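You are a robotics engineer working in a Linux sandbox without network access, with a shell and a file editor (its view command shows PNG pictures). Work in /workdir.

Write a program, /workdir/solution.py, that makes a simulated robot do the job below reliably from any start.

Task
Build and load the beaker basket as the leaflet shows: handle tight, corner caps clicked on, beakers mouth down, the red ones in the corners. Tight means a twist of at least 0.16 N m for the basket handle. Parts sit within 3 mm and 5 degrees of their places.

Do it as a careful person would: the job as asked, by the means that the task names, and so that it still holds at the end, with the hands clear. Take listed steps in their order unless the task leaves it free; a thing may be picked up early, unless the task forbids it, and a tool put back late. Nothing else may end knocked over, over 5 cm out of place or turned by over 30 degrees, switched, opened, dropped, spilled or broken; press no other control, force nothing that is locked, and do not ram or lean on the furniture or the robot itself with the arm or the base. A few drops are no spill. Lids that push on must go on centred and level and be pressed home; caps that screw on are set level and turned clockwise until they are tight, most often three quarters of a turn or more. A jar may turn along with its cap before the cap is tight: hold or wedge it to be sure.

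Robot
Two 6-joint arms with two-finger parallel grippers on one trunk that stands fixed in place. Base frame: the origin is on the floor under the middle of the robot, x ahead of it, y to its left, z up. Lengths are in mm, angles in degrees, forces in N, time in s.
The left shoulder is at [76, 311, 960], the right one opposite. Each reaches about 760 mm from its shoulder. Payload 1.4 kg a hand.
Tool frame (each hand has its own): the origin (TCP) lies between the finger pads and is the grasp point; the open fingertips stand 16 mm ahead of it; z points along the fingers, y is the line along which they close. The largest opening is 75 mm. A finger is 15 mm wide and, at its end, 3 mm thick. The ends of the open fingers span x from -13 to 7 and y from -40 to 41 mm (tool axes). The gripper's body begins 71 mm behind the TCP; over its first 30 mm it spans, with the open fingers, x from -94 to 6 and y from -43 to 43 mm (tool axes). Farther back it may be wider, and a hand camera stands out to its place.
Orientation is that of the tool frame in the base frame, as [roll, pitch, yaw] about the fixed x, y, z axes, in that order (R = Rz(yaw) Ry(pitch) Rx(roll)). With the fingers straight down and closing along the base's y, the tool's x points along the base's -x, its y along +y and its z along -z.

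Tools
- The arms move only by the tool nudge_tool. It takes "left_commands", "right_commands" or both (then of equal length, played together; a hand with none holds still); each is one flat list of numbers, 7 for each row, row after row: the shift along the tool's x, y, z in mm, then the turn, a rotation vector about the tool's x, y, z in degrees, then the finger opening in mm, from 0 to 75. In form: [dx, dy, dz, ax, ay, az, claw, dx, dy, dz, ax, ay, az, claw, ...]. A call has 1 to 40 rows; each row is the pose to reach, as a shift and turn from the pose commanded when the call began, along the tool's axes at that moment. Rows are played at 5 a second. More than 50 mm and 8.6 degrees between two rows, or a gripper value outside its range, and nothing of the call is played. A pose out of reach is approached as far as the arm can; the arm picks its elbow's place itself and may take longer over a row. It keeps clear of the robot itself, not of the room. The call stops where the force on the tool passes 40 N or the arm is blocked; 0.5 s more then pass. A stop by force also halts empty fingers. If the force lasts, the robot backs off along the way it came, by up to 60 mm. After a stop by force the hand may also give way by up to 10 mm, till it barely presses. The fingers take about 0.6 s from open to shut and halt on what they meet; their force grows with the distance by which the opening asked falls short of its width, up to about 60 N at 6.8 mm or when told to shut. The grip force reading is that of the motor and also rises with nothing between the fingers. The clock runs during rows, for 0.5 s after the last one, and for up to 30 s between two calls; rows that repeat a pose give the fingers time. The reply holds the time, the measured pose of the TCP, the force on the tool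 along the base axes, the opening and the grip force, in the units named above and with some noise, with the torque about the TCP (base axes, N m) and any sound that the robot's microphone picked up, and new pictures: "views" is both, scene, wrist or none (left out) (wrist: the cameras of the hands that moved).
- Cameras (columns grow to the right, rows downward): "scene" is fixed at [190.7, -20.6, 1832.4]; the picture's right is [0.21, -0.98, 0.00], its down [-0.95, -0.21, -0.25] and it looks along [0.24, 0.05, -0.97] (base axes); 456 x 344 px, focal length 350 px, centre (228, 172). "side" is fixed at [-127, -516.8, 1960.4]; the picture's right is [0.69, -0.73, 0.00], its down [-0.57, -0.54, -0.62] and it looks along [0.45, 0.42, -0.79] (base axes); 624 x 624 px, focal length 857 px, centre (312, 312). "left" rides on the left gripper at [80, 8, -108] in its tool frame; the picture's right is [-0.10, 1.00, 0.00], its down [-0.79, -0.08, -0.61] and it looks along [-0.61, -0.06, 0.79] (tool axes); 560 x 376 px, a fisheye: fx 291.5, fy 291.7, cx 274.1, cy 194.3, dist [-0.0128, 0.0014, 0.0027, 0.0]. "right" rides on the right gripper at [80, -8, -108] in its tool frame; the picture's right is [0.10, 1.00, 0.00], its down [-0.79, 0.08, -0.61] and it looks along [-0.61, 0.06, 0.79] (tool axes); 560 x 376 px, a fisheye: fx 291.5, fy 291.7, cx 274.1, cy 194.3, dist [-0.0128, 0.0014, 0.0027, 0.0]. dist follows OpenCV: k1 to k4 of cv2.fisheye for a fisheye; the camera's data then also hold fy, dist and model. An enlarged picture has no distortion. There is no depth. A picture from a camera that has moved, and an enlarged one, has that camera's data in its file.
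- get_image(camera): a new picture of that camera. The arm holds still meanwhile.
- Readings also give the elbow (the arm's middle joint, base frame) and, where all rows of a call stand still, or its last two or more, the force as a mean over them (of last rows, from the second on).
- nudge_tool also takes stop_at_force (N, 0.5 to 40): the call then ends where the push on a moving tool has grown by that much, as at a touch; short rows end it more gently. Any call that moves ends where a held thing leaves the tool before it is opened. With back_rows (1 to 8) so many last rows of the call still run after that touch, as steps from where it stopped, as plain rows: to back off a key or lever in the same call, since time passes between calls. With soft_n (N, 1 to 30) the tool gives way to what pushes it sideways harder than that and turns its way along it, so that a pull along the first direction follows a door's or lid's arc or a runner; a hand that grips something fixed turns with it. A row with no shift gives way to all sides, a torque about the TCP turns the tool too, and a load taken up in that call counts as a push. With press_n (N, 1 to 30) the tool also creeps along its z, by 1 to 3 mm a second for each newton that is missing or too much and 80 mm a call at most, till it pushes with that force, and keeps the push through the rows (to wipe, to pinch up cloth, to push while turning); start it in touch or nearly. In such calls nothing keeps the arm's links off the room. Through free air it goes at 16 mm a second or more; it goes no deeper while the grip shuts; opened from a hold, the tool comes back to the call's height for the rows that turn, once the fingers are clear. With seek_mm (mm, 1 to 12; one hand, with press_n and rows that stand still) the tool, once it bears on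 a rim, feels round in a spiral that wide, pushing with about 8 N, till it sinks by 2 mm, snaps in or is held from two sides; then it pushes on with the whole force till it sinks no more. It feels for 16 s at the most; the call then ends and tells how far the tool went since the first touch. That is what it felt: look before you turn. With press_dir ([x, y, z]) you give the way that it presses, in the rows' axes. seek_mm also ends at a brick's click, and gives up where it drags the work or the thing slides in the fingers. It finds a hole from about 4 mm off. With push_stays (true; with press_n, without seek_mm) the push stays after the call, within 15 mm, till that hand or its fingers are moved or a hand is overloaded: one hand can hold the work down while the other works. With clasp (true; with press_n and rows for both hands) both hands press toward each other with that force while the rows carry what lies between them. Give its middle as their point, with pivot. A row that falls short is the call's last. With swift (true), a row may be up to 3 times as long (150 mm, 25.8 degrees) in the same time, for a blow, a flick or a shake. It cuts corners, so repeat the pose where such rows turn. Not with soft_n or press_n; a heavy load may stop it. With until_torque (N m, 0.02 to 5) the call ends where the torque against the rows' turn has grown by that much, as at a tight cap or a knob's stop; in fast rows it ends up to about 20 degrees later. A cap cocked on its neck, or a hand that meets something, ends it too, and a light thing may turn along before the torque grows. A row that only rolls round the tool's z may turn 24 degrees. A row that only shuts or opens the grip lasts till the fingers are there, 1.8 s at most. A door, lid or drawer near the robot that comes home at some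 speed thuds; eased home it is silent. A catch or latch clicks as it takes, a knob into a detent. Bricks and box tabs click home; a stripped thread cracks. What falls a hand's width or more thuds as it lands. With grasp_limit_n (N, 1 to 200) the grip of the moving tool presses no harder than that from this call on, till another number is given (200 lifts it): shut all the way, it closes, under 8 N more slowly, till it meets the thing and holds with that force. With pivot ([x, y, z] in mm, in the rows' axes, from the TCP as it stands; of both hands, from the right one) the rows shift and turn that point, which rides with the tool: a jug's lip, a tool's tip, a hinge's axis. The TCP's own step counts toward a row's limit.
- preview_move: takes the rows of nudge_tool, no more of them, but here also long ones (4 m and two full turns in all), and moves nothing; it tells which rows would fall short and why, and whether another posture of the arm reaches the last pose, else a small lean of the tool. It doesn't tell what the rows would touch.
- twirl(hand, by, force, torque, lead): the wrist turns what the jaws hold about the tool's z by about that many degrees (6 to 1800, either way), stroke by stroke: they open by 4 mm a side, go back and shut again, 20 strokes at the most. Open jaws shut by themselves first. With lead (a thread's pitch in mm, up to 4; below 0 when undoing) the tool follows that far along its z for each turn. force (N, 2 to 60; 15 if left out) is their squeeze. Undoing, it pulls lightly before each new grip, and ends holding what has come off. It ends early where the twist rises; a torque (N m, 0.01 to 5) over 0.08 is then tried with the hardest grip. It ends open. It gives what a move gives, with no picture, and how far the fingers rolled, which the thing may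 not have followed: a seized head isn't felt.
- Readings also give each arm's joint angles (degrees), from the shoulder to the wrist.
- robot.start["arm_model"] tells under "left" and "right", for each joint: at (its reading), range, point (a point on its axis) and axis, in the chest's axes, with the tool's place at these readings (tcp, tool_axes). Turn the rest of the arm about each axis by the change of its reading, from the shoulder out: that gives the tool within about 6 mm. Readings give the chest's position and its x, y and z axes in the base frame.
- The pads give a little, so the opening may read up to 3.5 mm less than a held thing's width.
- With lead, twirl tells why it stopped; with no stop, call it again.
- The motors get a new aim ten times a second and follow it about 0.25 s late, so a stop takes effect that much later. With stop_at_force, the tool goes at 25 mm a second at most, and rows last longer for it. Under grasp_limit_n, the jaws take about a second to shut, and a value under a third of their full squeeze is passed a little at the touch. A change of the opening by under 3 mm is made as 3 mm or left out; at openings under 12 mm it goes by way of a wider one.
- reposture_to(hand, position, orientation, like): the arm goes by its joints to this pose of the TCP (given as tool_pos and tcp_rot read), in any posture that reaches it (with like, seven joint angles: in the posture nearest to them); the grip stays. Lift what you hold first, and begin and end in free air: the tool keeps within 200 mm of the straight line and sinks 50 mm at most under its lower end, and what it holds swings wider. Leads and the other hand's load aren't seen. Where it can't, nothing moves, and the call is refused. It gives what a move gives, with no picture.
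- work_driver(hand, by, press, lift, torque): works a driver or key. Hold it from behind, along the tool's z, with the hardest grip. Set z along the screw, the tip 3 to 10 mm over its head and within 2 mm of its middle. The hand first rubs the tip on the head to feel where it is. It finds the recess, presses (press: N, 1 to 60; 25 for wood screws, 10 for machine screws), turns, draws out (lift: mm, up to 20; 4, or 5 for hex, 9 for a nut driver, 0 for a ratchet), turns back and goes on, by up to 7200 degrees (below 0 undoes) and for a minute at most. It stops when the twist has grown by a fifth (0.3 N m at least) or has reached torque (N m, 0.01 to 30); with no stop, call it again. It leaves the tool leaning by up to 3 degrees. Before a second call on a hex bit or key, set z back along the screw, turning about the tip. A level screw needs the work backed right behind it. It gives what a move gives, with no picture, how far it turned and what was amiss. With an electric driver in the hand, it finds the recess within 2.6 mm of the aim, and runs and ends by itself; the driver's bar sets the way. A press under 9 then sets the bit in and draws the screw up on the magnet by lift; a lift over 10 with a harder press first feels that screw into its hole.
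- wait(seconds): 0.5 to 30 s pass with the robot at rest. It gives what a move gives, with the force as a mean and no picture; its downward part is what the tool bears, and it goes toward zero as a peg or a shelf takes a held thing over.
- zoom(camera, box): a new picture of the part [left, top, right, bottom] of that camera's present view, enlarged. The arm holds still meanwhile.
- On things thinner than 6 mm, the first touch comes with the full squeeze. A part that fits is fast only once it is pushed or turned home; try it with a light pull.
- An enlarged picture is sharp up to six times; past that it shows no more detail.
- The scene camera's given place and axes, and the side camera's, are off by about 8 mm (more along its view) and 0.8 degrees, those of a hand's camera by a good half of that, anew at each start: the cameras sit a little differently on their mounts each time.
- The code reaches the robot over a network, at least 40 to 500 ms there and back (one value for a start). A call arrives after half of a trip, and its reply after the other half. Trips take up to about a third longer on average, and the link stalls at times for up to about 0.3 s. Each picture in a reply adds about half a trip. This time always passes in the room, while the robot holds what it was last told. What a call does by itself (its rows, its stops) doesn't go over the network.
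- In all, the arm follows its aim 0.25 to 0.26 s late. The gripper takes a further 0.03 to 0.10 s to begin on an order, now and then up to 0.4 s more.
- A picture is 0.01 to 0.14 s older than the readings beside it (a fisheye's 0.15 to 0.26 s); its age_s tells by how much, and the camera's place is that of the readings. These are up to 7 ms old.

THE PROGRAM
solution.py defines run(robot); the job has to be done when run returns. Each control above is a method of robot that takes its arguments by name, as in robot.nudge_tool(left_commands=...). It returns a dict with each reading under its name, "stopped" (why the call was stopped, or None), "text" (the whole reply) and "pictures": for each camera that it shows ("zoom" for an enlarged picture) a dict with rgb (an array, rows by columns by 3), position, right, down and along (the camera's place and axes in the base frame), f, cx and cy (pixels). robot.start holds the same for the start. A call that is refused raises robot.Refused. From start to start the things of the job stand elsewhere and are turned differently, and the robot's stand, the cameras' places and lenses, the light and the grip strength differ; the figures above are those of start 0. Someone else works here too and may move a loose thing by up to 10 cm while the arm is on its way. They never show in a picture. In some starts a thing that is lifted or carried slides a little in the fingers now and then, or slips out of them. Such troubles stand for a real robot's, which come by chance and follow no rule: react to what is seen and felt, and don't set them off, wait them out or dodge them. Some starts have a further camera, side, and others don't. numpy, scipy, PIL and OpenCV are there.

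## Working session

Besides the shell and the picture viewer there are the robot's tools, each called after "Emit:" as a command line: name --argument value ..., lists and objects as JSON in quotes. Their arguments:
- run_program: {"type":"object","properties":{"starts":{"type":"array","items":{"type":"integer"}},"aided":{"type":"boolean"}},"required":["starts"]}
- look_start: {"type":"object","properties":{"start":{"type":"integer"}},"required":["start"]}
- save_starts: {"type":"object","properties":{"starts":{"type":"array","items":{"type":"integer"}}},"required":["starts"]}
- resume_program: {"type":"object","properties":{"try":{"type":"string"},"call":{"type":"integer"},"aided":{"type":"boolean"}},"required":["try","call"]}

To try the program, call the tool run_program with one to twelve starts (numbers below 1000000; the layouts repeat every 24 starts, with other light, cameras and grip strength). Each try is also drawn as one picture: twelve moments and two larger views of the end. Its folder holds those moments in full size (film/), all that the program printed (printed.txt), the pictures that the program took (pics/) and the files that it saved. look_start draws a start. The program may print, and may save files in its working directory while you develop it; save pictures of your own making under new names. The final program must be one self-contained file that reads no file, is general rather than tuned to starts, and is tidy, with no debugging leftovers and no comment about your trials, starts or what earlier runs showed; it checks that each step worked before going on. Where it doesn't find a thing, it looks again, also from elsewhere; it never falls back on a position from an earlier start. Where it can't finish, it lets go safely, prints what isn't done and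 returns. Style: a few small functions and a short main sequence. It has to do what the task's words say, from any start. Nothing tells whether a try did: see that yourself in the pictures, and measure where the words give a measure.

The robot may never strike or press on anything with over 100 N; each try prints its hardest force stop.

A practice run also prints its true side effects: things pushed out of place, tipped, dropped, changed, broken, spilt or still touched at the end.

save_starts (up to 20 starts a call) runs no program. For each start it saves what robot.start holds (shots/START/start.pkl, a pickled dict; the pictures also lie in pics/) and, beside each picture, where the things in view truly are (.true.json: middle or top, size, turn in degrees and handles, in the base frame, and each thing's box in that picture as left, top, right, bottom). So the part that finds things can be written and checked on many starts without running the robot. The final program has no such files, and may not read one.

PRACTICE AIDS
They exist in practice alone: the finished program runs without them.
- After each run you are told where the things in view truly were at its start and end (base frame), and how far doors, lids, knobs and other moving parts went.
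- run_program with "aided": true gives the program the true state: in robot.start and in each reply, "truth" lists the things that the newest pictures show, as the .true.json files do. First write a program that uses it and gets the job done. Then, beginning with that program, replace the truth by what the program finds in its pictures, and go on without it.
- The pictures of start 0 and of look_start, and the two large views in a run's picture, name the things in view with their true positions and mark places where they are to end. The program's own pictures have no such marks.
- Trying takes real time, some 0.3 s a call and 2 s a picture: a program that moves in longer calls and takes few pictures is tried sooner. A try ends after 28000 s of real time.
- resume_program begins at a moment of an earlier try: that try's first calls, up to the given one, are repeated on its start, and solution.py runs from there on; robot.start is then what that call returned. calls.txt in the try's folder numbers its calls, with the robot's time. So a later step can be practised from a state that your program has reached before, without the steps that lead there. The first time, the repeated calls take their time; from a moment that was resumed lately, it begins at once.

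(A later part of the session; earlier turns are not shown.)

```bash
cd /workdir; grep -vE "learn|stops so far" runs/031_start58/out.txt | awk '$1>370 && $1<600' | cut -c1-220 | head -60; echo ....; grep -E "BASKET|CHECKPOINT" runs/031_start70/out.txt | cut -c1-120
```

```text
 373.6   line [-32.12   5.91  65.99] err [-0.35  2.33 -0.01  0.03 -0.11  0.47]
 377.1   align 3 calls [ 0.27  3.77 -9.1 ] -> [-0.11  0.31  0.82  0.69  0.2   0.01]
 377.1   refit teal [81, 82, 83] 0.90 220 at [-31.24   0.33  91.02] moved [ 0.07 -0.19  0.16  0.15  0.26 -0.06]
 377.1   refit teal [81, 82, 83] 0.90 219 at [-31.25   0.28  90.98] moved [ 0.05 -0.25  0.12  0.23  0.35 -0.09]
 382.2   line [-30.51   0.46  37.56] err [ 1.2   3.36  1.61  0.72 -0.22  0.02]
 382.2   refit teal [84, 85, 86] 0.89 200 at [-31.69   0.57  63.86] moved [-0.13  0.04  0.2   0.07 -0.19  0.17]
 382.2   refit teal [84, 85, 86] 0.89 199 at [-31.66   0.55  63.95] moved [-0.1   0.02  0.28  0.05 -0.31  0.2 ]
 385.8   line [-31.81   1.6    8.05] err [-0.04 -0.48  2.05  0.02 -0.26 -0.22]
 388.4   push [-0. -0. -8.] [-31.81   1.6    8.05] -> [-32.1    0.73   6.45] F 
 388.4   refit teal [87, 88, 89] 0.89 171 at [-31.76   0.9   33.24] moved [ 0.14  0.24  0.17  0.4  -0.09 -0.09]
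 388.4   refit teal [87, 88, 89] 0.87 175 at [-31.77   1.05  33.23] moved [ 0.13  0.39  0.16  0.46 -0.11 -0.12]
 391.1   grip (14.7,) 14.3 0.0
 393.2   line [-32.     0.37  92.33] err [-0.58 -0.19 -0.35 -0.09  0.16  0.06]
 393.2   refit teal [90, 91, 92] 0.85 252 at [-31.75   1.08  32.83] moved [ 0.02  0.18  0.83  0.19  0.21 -0.07]
 393.2   SITS teal [ 0.03 -0.99  0.83] tilt 0.5
 393.2 CHECKPOINT 224 4
 393.2 PLAN black [-0.78  2.46 10.  ]  left from [ -84.02 -198.08   15.13] tilt -60 cost 9.4 at [ 0.  0. 95.] rooms [7.9  6.52] open 51.0 q [ 44.  67.  49.  49.  64. -68.] [ 49.  62.  68.  51. 148. -91.]
 411.9   refit black [93, 94, 95] 0.11 177 at [ -84.44 -199.02   15.25] moved [-0.41 -0.94  0.11  0.88 -0.38  0.16]
 411.9 PRINT Setback: the handle is not where it was
 416.4   line [ -64.59 -163.65  116.62] err [-0.54 -1.03 -0.96  0.12  0.02 -0.09]
 446.9   refit black [96, 97, 98, 99, 100, 101] 0.27 427 at [-2.07  3.51 62.39] moved [-1.29  1.05 -0.11 -0.14 -0.05 -0.  ]
 446.9 seek False [102, 103, 104, 105, 106, 107] [('red', -21, 165, 37), ('red', 124, 291, 37), ('red', -115, 164, 37), ('red', 40, 258, 37), ('blu', 62, 182, 37), ('blu', -127, 295, 37), ('blu', 133, 168, 36), ('blu', -
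 446.9 CHECKPOINT 245 4
 446.9 PLAN black [-136.37 -160.25   12.79] RELAY right from [ -57.76 -134.4    14.63] tilt 100 cost 20.0 at [-2.95  0.    7.48] rooms [ 9.96 25.  ] open 51.0 q [ 28.  34. 110.  20.  88.  -1.] [ 29.  30. 117.  30. 100.  
 483.9   refit black [108, 109, 110] 0.66 246 at [ -57.72 -134.86   14.95] moved [ 0.04 -0.45  0.32 -0.38  0.52  0.08]
 487.8   line [ -97.42 -158.53   40.73] err [-0.99 -0.53  0.31  0.14 -0.07 -0.06]
 487.8   align 1 calls [ -1.22   0.63 -19.56] -> [ 0.99  0.53 -0.32 -0.14  0.07  0.06]
 489.7   line [ -97.47 -158.38   16.84] err [-1.04 -0.38  0.43 -0.    0.21 -0.02]
 489.7   align 0 calls [ 1.04  0.38 -0.42] -> [ 1.04  0.38 -0.42  0.   -0.21  0.02]
 491.7   grip (0, 45) 23.5 42.2
 494.2   line [-104.62 -162.73   74.3 ] err [-1.9  -0.89 -0.9  -0.19  0.25  0.07]
 503.9   refit black [111, 112, 113] 0.65 154 at [-108.24 -206.23   78.  ] moved [ 0.94 -1.37  1.13 -0.06 -0.03  0.01]
 503.9   refit black [111, 112, 113] 0.61 144 at [-109.42 -207.     75.75] moved [-0.35 -2.07 -1.21  2.75  1.85 -1.76]
 508.5   line [-136.09 -159.8    20.84] err [ 0.28  0.45  0.05  0.1   0.04 -0.43]
 510.4   line [-137.09 -160.84   13.8 ] err [-0.72 -0.59  2.   -0.1  -0.02  0.17]
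 511.8   grip (35.0,) 35.4 0.1
 514.1   line [-134.93 -164.16   62.45] err [-0.01  0.6   0.98 -0.09  0.07  0.16]
 514.1   refit black [114, 115, 116] 0.78 237 at [-111.16 -205.59   16.23] moved [-0.44  0.59  0.53  1.    0.74  1.22]
 514.1 CHECKPOINT 271 4
 514.1 PLAN black [-0.78  2.46 10.  ]  right from [-111.16 -205.59   16.23] tilt 60 cost 4.7 at [ 0.  0. 95.] rooms [12.96 25.  ] open 51.0 q [-2. 51. 93. 50. 64. 55.] [ 41.  32. 113. -29.  98.   7.]
 521.9   refit black [117, 118, 119] 0.74 278 at [-110.22 -208.3    16.64] moved [ 0.91 -2.72  0.44 -0.73 -0.24 -0.75]
 525.8   line [ -89.16 -244.8    40.47] err [-0.59  0.06 -1.37  0.03 -0.04 -0.18]
 525.8   align 1 calls [  0.59  -3.77 -19.18] -> [ 0.59 -0.05  1.37 -0.03  0.04  0.18]
 527.7   line [ -87.55 -244.87   17.43] err [ 1.02 -0.01 -0.4   0.05 -0.15  0.13]
 527.7   align 0 calls [-1.02  0.01  0.41] -> [-1.02  0.01  0.41 -0.05  0.15 -0.13]
 529.5   grip (0, 45) 30.6 43.1
 531.8   line [-136.54 -162.36   75.96] err [ 0.02  0.55 -1.2  -0.02 -0.01 -0.01]
 540.3   refit black [120, 121, 122] 0.74 221 at [ -1.72   3.63 126.79] moved [ 0.76  0.66 -0.69 -0.   -0.11  0.  ]
 540.3   refit black [120, 121, 122] 0.76 216 at [ -1.34   3.86 126.79] moved [ 1.15  0.89 -0.68  0.07 -0.85  0.01]
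 543.4   align 1 calls [ 1.41 -1.   -6.29] -> [ 0.78  0.66  1.27  0.76 -0.79  0.23]
 543.4   refit black [123, 124, 125] 0.73 224 at [ -1.22   2.47 118.76] moved [-0.16 -0.07 -0.09  0.01 -0.12  0.  ]
 543.4   refit black [123, 124, 125] 0.75 217 at [ -0.86   2.7  118.82] moved [ 0.2   0.16 -0.03  0.23 -0.93 -0.03]
 547.1   line [-3.88  1.42 27.97] err [-3.11 -1.06 -1.99 -0.31  0.51  0.21]
 548.9   align 2 calls [  1.06   0.67 -36.27] -> [ 0.87 -0.4  -0.06  0.09  0.1   0.04]
 548.9   refit black [126, 127, 128] 0.73 211 at [-1.76  2.97 82.68] moved [-0.03  0.03  0.12  0.01 -0.08  0.  ]
 548.9   refit black [126, 127, 128] 0.74 212 at [-1.72  3.   82.69] moved [ 0.01  0.06  0.13  0.08 -0.36 -0.03]
 552.4   line [-1.79  2.39 12.57] err [-1.01 -0.07  0.57  0.05 -0.07  0.  ]
 552.4   BASKET [-2.2   1.8   0.79] share 0.80 0.80 1
 552.4   refit black [129, 130, 131] 0.77 182 at [-2.37  2.16 65.16] moved [-0.52 -0.18  0.09  0.   -0.05 -0.  ]
 552.4   refit black [129, 130, 131] 0.77 183 at [-2.35  2.1  65.16] moved [-0.51 -0.24  0.09 -0.15 -0.24 -0.03]
....
 118.9 CHECKPOINT 54 0
 183.4   BASKET [-0.95  0.29  0.08] share 0.82 0.82 1
 192.9 CHECKPOINT 90 1
 229.3 CHECKPOINT 122 2
 277.9 CHECKPOINT 160 3
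 318.4 CHECKPOINT 192 4
 382.7 CHECKPOINT 235 tighten
 428.0   BASKET [-0.95 -0.18 -0.09] share 0.82 0.82 1
 457.9   BASKET [-1.33 -1.52 -0.48] share 0.83 0.83 1
 486.1   BASKET [-2.04 -2.34 -0.69] share 0.83 0.83 1
 514.1   BASKET [-3.35 -3.75 -1.01] share 0.82 0.82 1
 542.2   BASKET [-5.61 -5.82 -2.28] share 0.82 0.82 1
 572.4   BASKET [-7.12 -7.83 -3.34] share 0.82 0.82 1
 628.4   BASKET [-7.66 -8.5  -3.59] share 0.81 0.81 1
 648.7 CHECKPOINT 410 5
 659.2   BASKET [ -9.82 -10.51  -4.35] share 0.76 0.76 1
 700.8 CHECKPOINT 440 6
 754.4   BASKET [-10.91 -10.37  -4.22] share 0.79 0.79 1
 761.6 CHECKPOINT 471 7
 814.1 CHECKPOINT 499 8
 869.1   BASKET [-11.71  -9.75  -4.19] share 0.78 0.78 1
 879.7 CHECKPOINT 534 9
 933.1 CHECKPOINT 566 10
 979.7 CHECKPOINT 597 11
1025.3 CHECKPOINT 632 12
1084.8 CHECKPOINT 666 13
1131.2 CHECKPOINT 699 14
1175.7 CHECKPOINT 735 15
1218.1   BASKET [-11.71  -9.75  -4.19] share 0.61 0.61 26
1225.1   BASKET [-11.71  -9.75  -4.19] share 0.61 0.61 26
1232.5   BASKET [-11.71  -9.75  -4.19] share 0.64 0.65 26
1232.5 CHECKPOINT 776 16
1260.2   BASKET [-11.71  -9.75  -4.19] share 0.60 0.61 26
1260.2   BASKET [-11.71  -9.75  -4.19] share 0.61 0.62 26
1273.3   BASKET [-11.71  -9.75  -4.19] share 0.60 0.60 26
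1280.9   BASKET [-11.71  -9.75  -4.19] share 0.61 0.61 26
1289.2   BASKET [-11.71  -9.75  -4.19] share 0.64 0.64 26
```

```bash
cd /workdir; cat src/a_head.py src/b_geometry.py src/c_shapes.py src/d_views.py
```

```text
"""Builds and loads the beaker basket: dividers, handle, corner caps, beakers.

All places are in the basket's frame (origin on the table under its middle). Each arm measures
its own errors on pictures of the basket; the parts are found as outlines in the pictures.
"""
from collections import Counter
from contextlib import suppress
from functools import cache

import cv2
import numpy as np
from scipy.spatial import cKDTree
from scipy.spatial.transform import Rotation

cv2.setNumThreads(1)


class Trouble(Exception):
    """A step did not work out."""


# ---------------------------------------------------------------- geometry

X, Y, Z = np.eye(3)
DOWN = np.diag([-1., 1, -1])


def turn(axis, angle):
    """Rotation matrices about a coordinate axis (0, 1, 2), for any shape of angles in degrees."""
    a = np.radians(np.asarray(angle, float))
    R = np.zeros(a.shape + (3, 3))
    i, j = (axis + 1) % 3, (axis + 2) % 3
    R[..., axis, axis] = 1
    R[..., i, i] = R[..., j, j] = np.cos(a)
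    R[..., j, i] = np.sin(a)
    R[..., i, j] = -np.sin(a)
    return R


def rot(v):
    return cv2.Rodrigues(np.radians(np.asarray(v, float)))[0]


def rotvec(R):
    return np.degrees(Rotation.from_matrix(R).as_rotvec())


def pose(R=np.eye(3), p=(0, 0, 0)):
    R, p = np.asarray(R, float), np.asarray(p, float)
    T = np.zeros(np.broadcast_shapes(R.shape[:-2], p.shape[:-1]) + (4, 4))
    T[..., :3, :3], T[..., :3, 3], T[..., 3, 3] = R, p, 1
    return T


def inv(T):
    return np.linalg.inv(T)


def apply(T, P):
    return np.asarray(P, float) @ np.swapaxes(T[..., :3, :3], -1, -2) + (T[..., None, :3, 3] if T.ndim > 2 else T[:3, 3])


def shifted(T, d):
    return pose(p=d) @ T


def nudged(T, x, centre):
    """T turned by x[3:] about centre and shifted by x[:3]."""
    R = rot(x[3:6])
    return pose(R, centre - R @ centre + x[:3]) @ T


def offset(A, B, centre):
    """The nudge about centre that takes pose B to pose A."""
    D = A @ inv(B)
    return np.r_[apply(D, centre) - centre, rotvec(D[:3, :3])]


def unit(v):
    return v / (np.linalg.norm(v, axis=-1, keepdims=True) + 1e-9)


def norm(v):
    return np.linalg.norm(v, axis=-1)


def outside(a, b):
    """Signed distance from a square corner, given the distances beyond its two faces."""
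    return np.hypot(np.maximum(a, 0), np.maximum(b, 0)) + np.minimum(np.maximum(a, b), 0)


def aim(yaw, tilt, lean=0):
    """Fingers down, then turned by yaw, tilted away from the camera's side and leant sideways."""
    return turn(2, yaw) @ DOWN @ turn(1, -np.asarray(tilt, float)) @ turn(0, lean)


# ---------------------------------------------------------------- the arm's links

SHOULDER, UPPER, FORE, WRIST, HAND = 20., 264., np.array([245., 0, 60]), 74., np.array([44., 0, 166.3])
JOINTS = [0, 1, 3, 4, 5, 6]


def links(q, sign):
    """Tool pose, joint points and joint axes from the shoulder's foot; sign is 1 for the right arm."""
    q = np.asarray(q, float)
    R0 = turn(2, sign * q[..., 0])
    R3 = R0 @ turn(1, q[..., 1:4].sum(-1) - 180)
    R4 = R3 @ turn(0, sign * (90 - q[..., 4]))
    R = R4 @ turn(2, -sign * q[..., 5]) @ DOWN
    p1 = R0 @ (SHOULDER * X)
    p2 = p1 + R0 @ turn(1, q[..., 1]) @ (UPPER * Z)
    p3 = p2 + R0 @ turn(1, q[..., 1] + q[..., 2] - 90) @ FORE
    p4 = p3 - R3 @ (WRIST * Z)
    axes = [sign * R0[..., 2]] + [R0[..., 1]] * 3 + [-sign * R3[..., 0], -sign * R4[..., 2]]
    return pose(R, p4 + R @ HAND), np.stack([0 * p1, p1, p2, p3, p4, p4], -2), np.stack(axes, -2)


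def solve_links(T, sign):
    """Joint angles for tool poses, elbow up; an elbow angle of 0 marks a pose out of reach."""
    w = T[..., :3, 3] - T[..., :3, :3] @ HAND
    yaw = np.degrees(np.arctan2(w[..., 1], w[..., 0]))
    M = turn(2, -yaw) @ T[..., :3, :3] @ DOWN
    pitch = np.arctan2(M[..., 0, 2], M[..., 2, 2])
    r = np.hypot(w[..., 0], w[..., 1]) - SHOULDER + WRIST * np.sin(pitch)
    h = w[..., 2] + WRIST * np.cos(pitch)
    fore = norm(FORE)
    c = (r * r + h * h - UPPER ** 2 - fore ** 2) / (2 * UPPER * fore)
    bend = np.arccos(np.clip(c, -1, 1))
    q1 = np.degrees(np.arctan2(r, h) - np.arctan2(fore * np.sin(bend), UPPER + fore * np.cos(bend)))
    q2 = np.degrees(bend + np.arctan2(FORE[2], FORE[0]))
    return np.stack([sign * yaw, q1, np.where(c < 1, q2, 0), np.degrees(pitch) + 180 - q1 - q2,
                     90 + sign * np.degrees(np.arcsin(np.clip(M[..., 1, 2], -1, 1))),
                     -sign * np.degrees(np.arctan2(M[..., 1, 0], M[..., 1, 1]))], -1)


# ---------------------------------------------------------------- shapes

def box(z0, z1, half_x, half_y, x=0, y=0):
    return x, y, z0, z1, half_x, half_y, 0, 0


def cone(z0, z1, r0, r1, x=0, y=0):
    return x, y, z0, z1, 0, 0, r0, r1


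FLOOR, RIM, WALL, PITCH, SLOT, CELL, POST, PEG, BOSS, STUD = 6, 50, 91, 12.714, 31, 62, 100, 60, 10, 24
CORNERS = [(1, -1), (1, 1), (-1, -1), (-1, 1)]
SIDES = [(1, 0), (0, -1), (0, 1), (-1, 0)]
DIVIDER, BEAKER = [box(0, 52, 90, 2)], [cone(0, 72, 24.5, 18)]
SHAPES = {
    'yellow': DIVIDER, 'teal': DIVIDER, 'red': BEAKER, 'blue': BEAKER,
    'green': [cone(0, 16, 9.75, 9.75), cone(16, 19, 9.75, 6.9)],
    'black': [cone(0, 15, 12.8, 12.8), cone(15, 22, 12.8, 7.6), cone(22, 78.5, 7.6, 7.6), cone(78.5, 87, 7.6, 15.5),
              cone(87, 101.5, 15.5, 15.5), cone(101.5, 105, 15.5, 13.2)],
    'basket': [box(0, RIM, 2, WALL + 4, x=s * (WALL + 2)) for s in (-1, 1)]
    + [box(0, RIM, WALL + 4, 2, y=s * (WALL + 2)) for s in (-1, 1)]
    + [cone(0, top, r, r, a * POST, b * POST) for a, b in CORNERS for top, r in ((RIM, 9.3), (PEG, 4.9))]
    + [cone(0, BOSS, 14, 14), cone(0, STUD, 4, 4), box(0, FLOOR, WALL, WALL)],
}


def ring(count):
    angle = np.arange(count) * 2 * np.pi / count
    return np.c_[np.cos(angle), np.sin(angle), np.zeros(count)]


def vertices(piece):
    x, y, z0, z1, half_x, half_y, r0, r1 = piece
    if r0:
        return np.vstack([ring(40) * r0 + (x, y, z0), ring(40) * r1 + (x, y, z1)])
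    return np.array([(x + a * half_x, y + b * half_y, z) for a, b in CORNERS for z in (z0, z1)], float)


class Thing:
    """A union of boxes and cones at a pose."""

    def __init__(self, kind, T=np.eye(4), pieces=None):
        self.kind, self.pose = kind, T
        self.pieces = np.array(SHAPES[kind] if pieces is None else pieces, float)
        self.hulls = [vertices(piece) for piece in self.pieces]
        self.height = self.pieces[:, 3].max()
        self.radius = norm(np.vstack(self.hulls) - Z * self.height / 2).max()
        self.round = bool(self.pieces[0, 6])

    @property
    def centre(self):
        return apply(self.pose, Z * self.height / 2)

    def points(self):
        return apply(self.pose, np.vstack(self.hulls))

    def skin(self):
        """Points spread over the surface, in the thing's own frame."""
        if self.round:
            ends = [(hull[:40:5], hull[40::5]) for hull in self.hulls]
            return np.vstack([a + (b - a) * t for a, b in ends for t in np.linspace(.1, .9, int(np.ptp([a, b], 0)[0, 2] / 18) + 2)])
        return np.array([(x, 0, z) for x in np.linspace(-88, 88, 13) for z in (2, 18, 34, 50)])

    def distance(self, P):
        """Signed distance of points from the surface."""
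        Q = apply(inv(self.pose), P)[..., None, :]
        x, y, z0, z1, half_x, half_y, r0, r1 = self.pieces.T
        side = outside(np.abs(Q[..., 0] - x) - half_x, np.abs(Q[..., 1] - y) - half_y)
        side -= r0 + (r1 - r0) * np.clip((Q[..., 2] - z0) / (z1 - z0), 0, 1)
        return outside(side, np.maximum(z0 - Q[..., 2], Q[..., 2] - z1)).min(-1)

    def may_hide(self, other, eye):
        ray = other.centre - eye
        along = np.clip((self.centre - eye) @ ray / (ray @ ray), 0, 1)
        return norm(eye + along * ray - self.centre) < self.radius + other.radius

    def hides(self, P, eye):
        """Which points the pieces' boxes hide from the eye."""
        x, y, z0, z1, half_x, half_y, r0, r1 = self.pieces.T
        r = .4 * (r0 + r1) - .3
        low, high = np.c_[x - half_x - r, y - half_y - r, z0], np.c_[x + half_x + r, y + half_y + r, z1 - .3]
        back = inv(self.pose)
        Q = apply(back, P)[:, None]
        ray = apply(back, eye) - Q + 1e-7
        a, b = (low - Q) / ray, (high - Q) / ray
        return (np.minimum(np.maximum(a, b).min(2), 1) > np.maximum(np.minimum(a, b).max(2), 0)).any(1)


LEAFLET = Thing('leaflet', pose(turn(1, 25), (185, -10, 0)), [box(0, 260, 10, 200, 10)])
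RACK = Thing('rack', pose(p=(65, -206, 0)), [box(0, 24, 70, 66)])


# ---------------------------------------------------------------- pictures and edges

HUES = {'red': (.9, -.02), 'yellow': (.16, -1), 'green': (-.62, -.38), 'teal': (-.52, .04), 'blue': (-.48, .54)}
NEUTRAL = (.05, -.08)


def blur(image, sigma):
    return cv2.GaussianBlur(image, (0, 0), sigma)


def sample(image, uv):
    flat = np.ascontiguousarray(uv, 'f4').reshape(-1, 2)
    rows = np.resize(flat, (len(flat) // 1024 + 1, 1024, 2))
    values = cv2.remap(image, rows, None, cv2.INTER_LINEAR, borderMode=cv2.BORDER_REPLICATE)
    return values.ravel()[:len(flat)].reshape(uv.shape[:-1])


class View:
    """An enlarged picture with its camera's pose; screens are parts of the robot that are in the way."""

    def __init__(self, picture):
        u, _, vt = np.linalg.svd(np.array([picture['right'], picture['down'], picture['along']]).T)
        self.told = self.pose = pose(u @ vt, picture['position'])
        self.f, self.middle = picture['f'], np.array([picture['cx'], picture['cy']]) - .5
        self.rgb, self.size = picture['rgb'], np.array(picture['rgb'].shape[1::-1])
        self.grey = np.log(blur(self.rgb.astype('f4'), .8) + 12).mean(2)
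        self.screens, self.masks = [], {}

    @property
    def eye(self):
        return self.pose[:3, 3]

    @property
    def near(self):
        return self.eye[2] < 280

    @property
    def detail(self):
        """About how many pixels a millimetre on the table takes."""
        return self.f / max(1.2 * self.eye[2], 140)

    def scale(self, P):
        return self.f / np.maximum((P - self.eye) @ self.pose[:3, 2], 1)

    def px(self, P):
        return (P - self.eye) @ self.pose[:3, :2] * self.scale(P)[..., None] + self.middle

    def frames(self, P):
        uv = self.px(P)
        return ((uv > 3) & (uv < self.size - 4)).all(-1) & (self.scale(P) < self.f / 30)

    def shows(self, P, things=()):
        seen = self.frames(P)
        for thing in [*self.screens, *things]:
            seen[seen] = ~thing.hides(P[seen], self.eye)
        return seen

    def cover(self, things, margin=0):
        """The pixels that these things take up."""
        image = np.zeros(self.grey.shape, 'u1')
        for thing in things:
            for hull in thing.hulls:
                uv = np.clip(self.px(apply(thing.pose, hull)), -9999, 9999)
                cv2.fillConvexPoly(image, cv2.convexHull(uv.round().astype('i4')), 1)
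        return cv2.dilate(image, np.ones((2 * margin + 1,) * 2)) > 0

    def mask(self, kind):
        """How much each pixel looks like a part of this colour, from 0 to 1."""
        if kind not in self.masks and kind == 'black':
            span = int(80 * self.detail)
            self.masks[kind] = np.clip(.1 + cv2.blur(self.grey, (span, span)) - self.grey, 0, 1)
        elif kind not in self.masks:
            log = np.log(blur(self.rgb.astype('f4'), .8) + 12)
            tint = log[..., ::2] - log[..., 1:2]
            some = tint[::5, ::5]
            u, v = (tint - np.median(np.vstack([some[norm(some - NEUTRAL) < .35], NEUTRAL]), 0)).transpose(2, 0, 1)
            a, b = np.array(HUES[kind]) / np.dot(HUES[kind], HUES[kind])
            along, across = a * u + b * v, np.abs(a * v - b * u)
            self.masks[kind] = np.clip(1.35 * along - 3 * np.maximum(across - .15, 0) - .15, 0, 1).astype('f4')
        return self.masks[kind]


def find_edges(view, image, P, normal, signed, reach, contrast):
    """Looks along picture normals for the nearest rise: (points, ways across, distances in mm, weights)."""
    scale = view.scale(P)
    step, t = np.maximum(reach * scale / 8, 1)[:, None], np.arange(-10., 11)
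    uv = view.px(P)[:, None] + (step * t)[..., None] * normal[:, None]
    beside = normal[:, None, ::-1] * (1, -1)
    profile = sample(image, np.array([uv - beside, uv, uv + beside])).mean(0)
    rise = (profile[:, 2:] - profile[:, :-2]) / 2
    rise = np.where(np.reshape(signed, (-1, 1)), rise, np.abs(rise))
    a, b, c, t = rise[:, :-2], rise[:, 1:-1], rise[:, 2:], t[2:-2]
    near = (step * t / np.maximum(reach * scale, 2)[:, None]) ** 2
    weight = np.clip(b / contrast, 0, 1) * ((b >= a) & (b > c) & (near < 1.1))
    at = np.arange(len(P)), (weight * np.exp(-near)).argmax(1)
    found = t[at[1]] + np.clip(.5 * (a - c)[at] / np.minimum((a - 2 * b + c)[at], -1e-9), -.5, .5)
    way = normal @ view.pose[:3, :2].T
    ray = P - view.eye
    way -= np.outer((way * ray).sum(1) * scale / view.f, view.pose[:3, 2])
    return np.c_[P, way, found * step[:, 0] / scale, weight[at], np.maximum(.25, .6 / scale)]


def fit(T, centre, edges_at, reaches, spread):
    """Moves pose T onto the edges that edges_at(T, reach) finds, held back by the spread of its first guess.

    Gives the pose, its information matrix, and how well each edge point agrees.
    """
    first, prior = T, np.diag(1 / np.square(np.asarray(spread, float))) if np.ndim(spread) == 1 else spread
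    for reach in reaches:
        found = edges_at(T, reach)
        P, way, miss, weight, noise = found[:, :3], found[:, 3:6], *found[:, 6:9].T
        J = np.c_[way, np.radians(np.cross(P - centre, way))]
        moved, x = offset(T, first, centre), np.zeros(6)
        for share in (.6, .35, .2, .15):
            W = weight / (1 + ((miss - J @ x) / np.maximum(share * reach, 1.5 * noise)) ** 2) ** 2 / (4 * noise) ** 2
            known = J.T @ (J * W[:, None])
            x = np.linalg.solve(known + prior, J.T @ (W * miss) - prior @ moved)
        T = nudged(T, x, centre)
    return T, known, np.minimum(2 * weight, 1) * np.exp(-((miss - J @ x) / (2.5 * noise)) ** 2)


# ---------------------------------------------------------------- the basket in a picture

def basket_edges():
    """Rows of point, way along the edge, way to its brighter side, and whether that side is sure."""
    def rows(P, along, bright, sure):
        return np.c_[P, np.broadcast_to(along, P.shape), np.broadcast_to(bright, P.shape), np.full(len(P), sure)]

    def line(x, z, bright, sure):
        return rows(np.linspace((x, -82, z), (x, 82, z), 30), Y, bright, sure)

    def circle(centre, r, count):
        return rows(centre + r * ring(count), np.cross(Z, ring(count)), -ring(count), 0)

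    holes = np.array([(i, j, 0) for i in np.arange(-6.5, 7) for j in np.arange(-6.5, 7) if np.hypot(i, j) > 1.7])
    quarter = np.vstack([rows(holes * PITCH + (3.4, 0, FLOOR), Y, X, 1), line(WALL, RIM, X, 0), line(WALL + 4, RIM, -X, 0),
                         line(WALL, FLOOR, -X, 1), line(WALL + 4, 2, X, 1), circle((POST, POST, RIM), 9.3, 20),
                         circle((POST, POST, PEG), 3.7, 10), circle((0, 0, BOSS), 14, 5)])
    return np.vstack([np.c_[(quarter[:, :9].reshape(-1, 3) @ turn(2, a).T).reshape(-1, 9), quarter[:, 9]]
                      for a in (0, 90, 180, 270)])


BASKET_EDGES = basket_edges()


def basket_finder(view, basket, things):
    """A function that looks for the basket's edges in the view, for the basket at a pose near its known one."""
    P, along, bright = [apply(basket.pose, BASKET_EDGES[:, :3] + way) for way in (0, BASKET_EDGES[:, 3:6], BASKET_EDGES[:, 6:9])]
    signed = (BASKET_EDGES[:, 9] > 0) | (((P - view.eye) * (bright - P)).sum(1) > 0)
    normal = unit(view.px(along) - view.px(P))[:, ::-1] * (1, -1)
    normal *= np.sign(((view.px(bright) - view.px(P)) * normal).sum(1))[:, None]
    seen = view.shows(P, [basket, *things])

    def edges_at(T, reach):
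        return find_edges(view, view.grey, apply(T, BASKET_EDGES[seen, :3]), normal[seen], signed[seen], reach, .08)
    return edges_at


def match_basket(view, reaches, spread, basket=Thing('basket'), things=()):
    """Corrects the view's pose by the basket's edges; gives the information gained and the edges' agreement."""
    T, known, agree = fit(basket.pose, np.zeros(3), basket_finder(view, basket, things), reaches, spread)
    view.pose = basket.pose @ inv(T) @ view.pose
    return known, agree if len(agree) >= 30 else np.zeros(1)


def locate_basket(views, T, things):
    """The basket's pose on the table from a guess within a few millimetres, and how well its edges agree."""
    finders = [basket_finder(view, Thing('basket', T), things) for view in views]
    T, _, agree = fit(T, T[:3, 3], lambda *at: np.vstack([finder(*at) for finder in finders]), (3, 2, 1.5), [9, 9, .01, .01, .01, 6])
    return T, agree.sum() / (len(agree) + 20)


def basket_guesses(views, T, reach):
    """The likeliest poses of a basket that has been pushed from pose T by up to reach."""
    edges = np.vstack([BASKET_EDGES[(np.abs(BASKET_EDGES[:, :2]).max(1) < WALL - 1)][::11],
                       BASKET_EDGES[(np.abs(BASKET_EDGES[:, :2]).max(1) > WALL - 1)][::5]])
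    grid = np.mgrid[-reach:reach + 1:3, -reach:reach + 1:3, 0:1].reshape(3, -1).T
    poses, scores = T @ pose(turn(2, np.arange(-24, 25, 2))[:, None], grid), []
    for some in poses:
        sides = [apply(some, edges[:, :3] + way * edges[:, 6:9]) for way in (1.7, -1.7)]
        rise = np.array([sample(view.grey, view.px(sides[0])) - sample(view.grey, view.px(sides[1])) for view in views])
        scores.append(np.where(edges[:, 9] > 0, rise, np.abs(rise)).clip(-.25, .25).sum((0, 2)))
    return poses.reshape(-1, 4, 4)[np.argsort(-np.ravel(scores))[:25]]


def hole_lattice(view, half):
    """The floor's holes: their places on the floor plane as the view has it, and their rows and columns."""
    grid = np.stack([*np.mgrid[-half:half, -half:half], np.full((2 * half, 2 * half), FLOOR)], -1)
    flat = sample(view.grey, view.px(grid))
    dark = blur(flat, 5) - blur(flat, 2.2)
    spots = grid[(dark == cv2.dilate(dark, np.ones((7, 7)))) & (dark > .03)].astype(float)
    spots = spots[view.shows(spots)][:, :2]
    if len(spots) < 30:
        return spots[:0], spots[:0]
    arms = spots[cKDTree(spots).query(spots, 5)[1][:, 1:]] - spots[:, None]
    order = np.argsort((np.degrees(np.arctan2(arms[..., 1], arms[..., 0])) + 45) % 360, 1)
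    a, b, c, d = np.take_along_axis(arms, order[..., None], 1).transpose(1, 0, 2)
    even = (norm(a + c) < 2.5) & (norm(b + d) < 2.5) & (np.abs(np.log(norm(np.array([a, b])) / PITCH)) < .35).all(0)
    seeds = np.flatnonzero(even & (np.abs((unit(a) * unit(b)).sum(1)) < .35))
    crowd = (norm(spots[seeds, None] - spots[seeds]) < 40).sum(1)
    best = spots[:0], spots[:0]
    for i in seeds[np.argsort(-crowd)[:24:3]]:
        H = inv(np.r_[np.c_[(a - c)[i] / 2, (b - d)[i] / 2, spots[i]], [Z]])
        for radius in (1, 2, 3, 4, 6, 9, 13):
            cells = cv2.perspectiveTransform(spots[None], H)[0]
            on = (np.abs(cells - cells.round()).max(1) < .2) & (np.abs(cells.round()).max(1) <= radius)
            H = cv2.findHomography(spots[on], cells[on].round())[0] if on.sum() > 6 else None
            if H is None:
                break
        on[on] = (norm(cells[on, None] - cells[on]) < 1.6).sum(1) > 3
        if H is not None and on.sum() > len(best[0]):
            best = spots[on], cells[on].round()
    return best


def find_basket(view, tilt, half=160):
    """Sets the pose of a view of the empty basket from a rough guess; gives what match_basket gives, or None."""
    spots, cells = hole_lattice(view, half)
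    if len(spots) < 25:
        return None
    rays = unit(np.c_[spots, np.full(len(spots), FLOOR)] - view.eye)
    across = np.vstack([unit(np.cross(rays, Y)), unit(np.cross(rays, np.cross(rays, Y)))])
    holes = np.tile(np.c_[cells * PITCH, np.full(len(cells), FLOOR - 1)], (2, 1))

    def holes_at(T, reach):
        P = apply(T, holes)
        return np.c_[P, across, ((view.eye - P) * across).sum(1), np.ones(len(P)), np.full(len(P), .25)]

    guess = pose(p=np.r_[(spots - cells * PITCH).mean(0), 0])
    spread = [50, 50, 50, tilt, tilt, 20]
    lattice = inv(fit(guess, np.r_[spots.mean(0), 0], holes_at, (60, 20, 8, 5), spread)[0]) @ view.pose
    counts = [{k: (np.abs(column - k) < 7).mean() for k in np.arange(-6.5, 7)} for column in cells.T]
    rows, columns = [[k for k in count if count[k] > max(count.values()) - .15] for count in counts]
    trials = []
    for i in rows:
        for j in columns:
            view.pose = shifted(lattice, (-i * PITCH, -j * PITCH, 0))
            agree = match_basket(view, (3, 2), spread)[1]
            trials.append(((agree - .35).sum(), view.pose))
    view.pose = max(trials, key=lambda trial: trial[0])[1]
    known, agree = match_basket(view, (3, 2, 1.5, 1), spread)
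    return (known, agree) if agree.mean() > .5 and len(agree) > 200 else None
```

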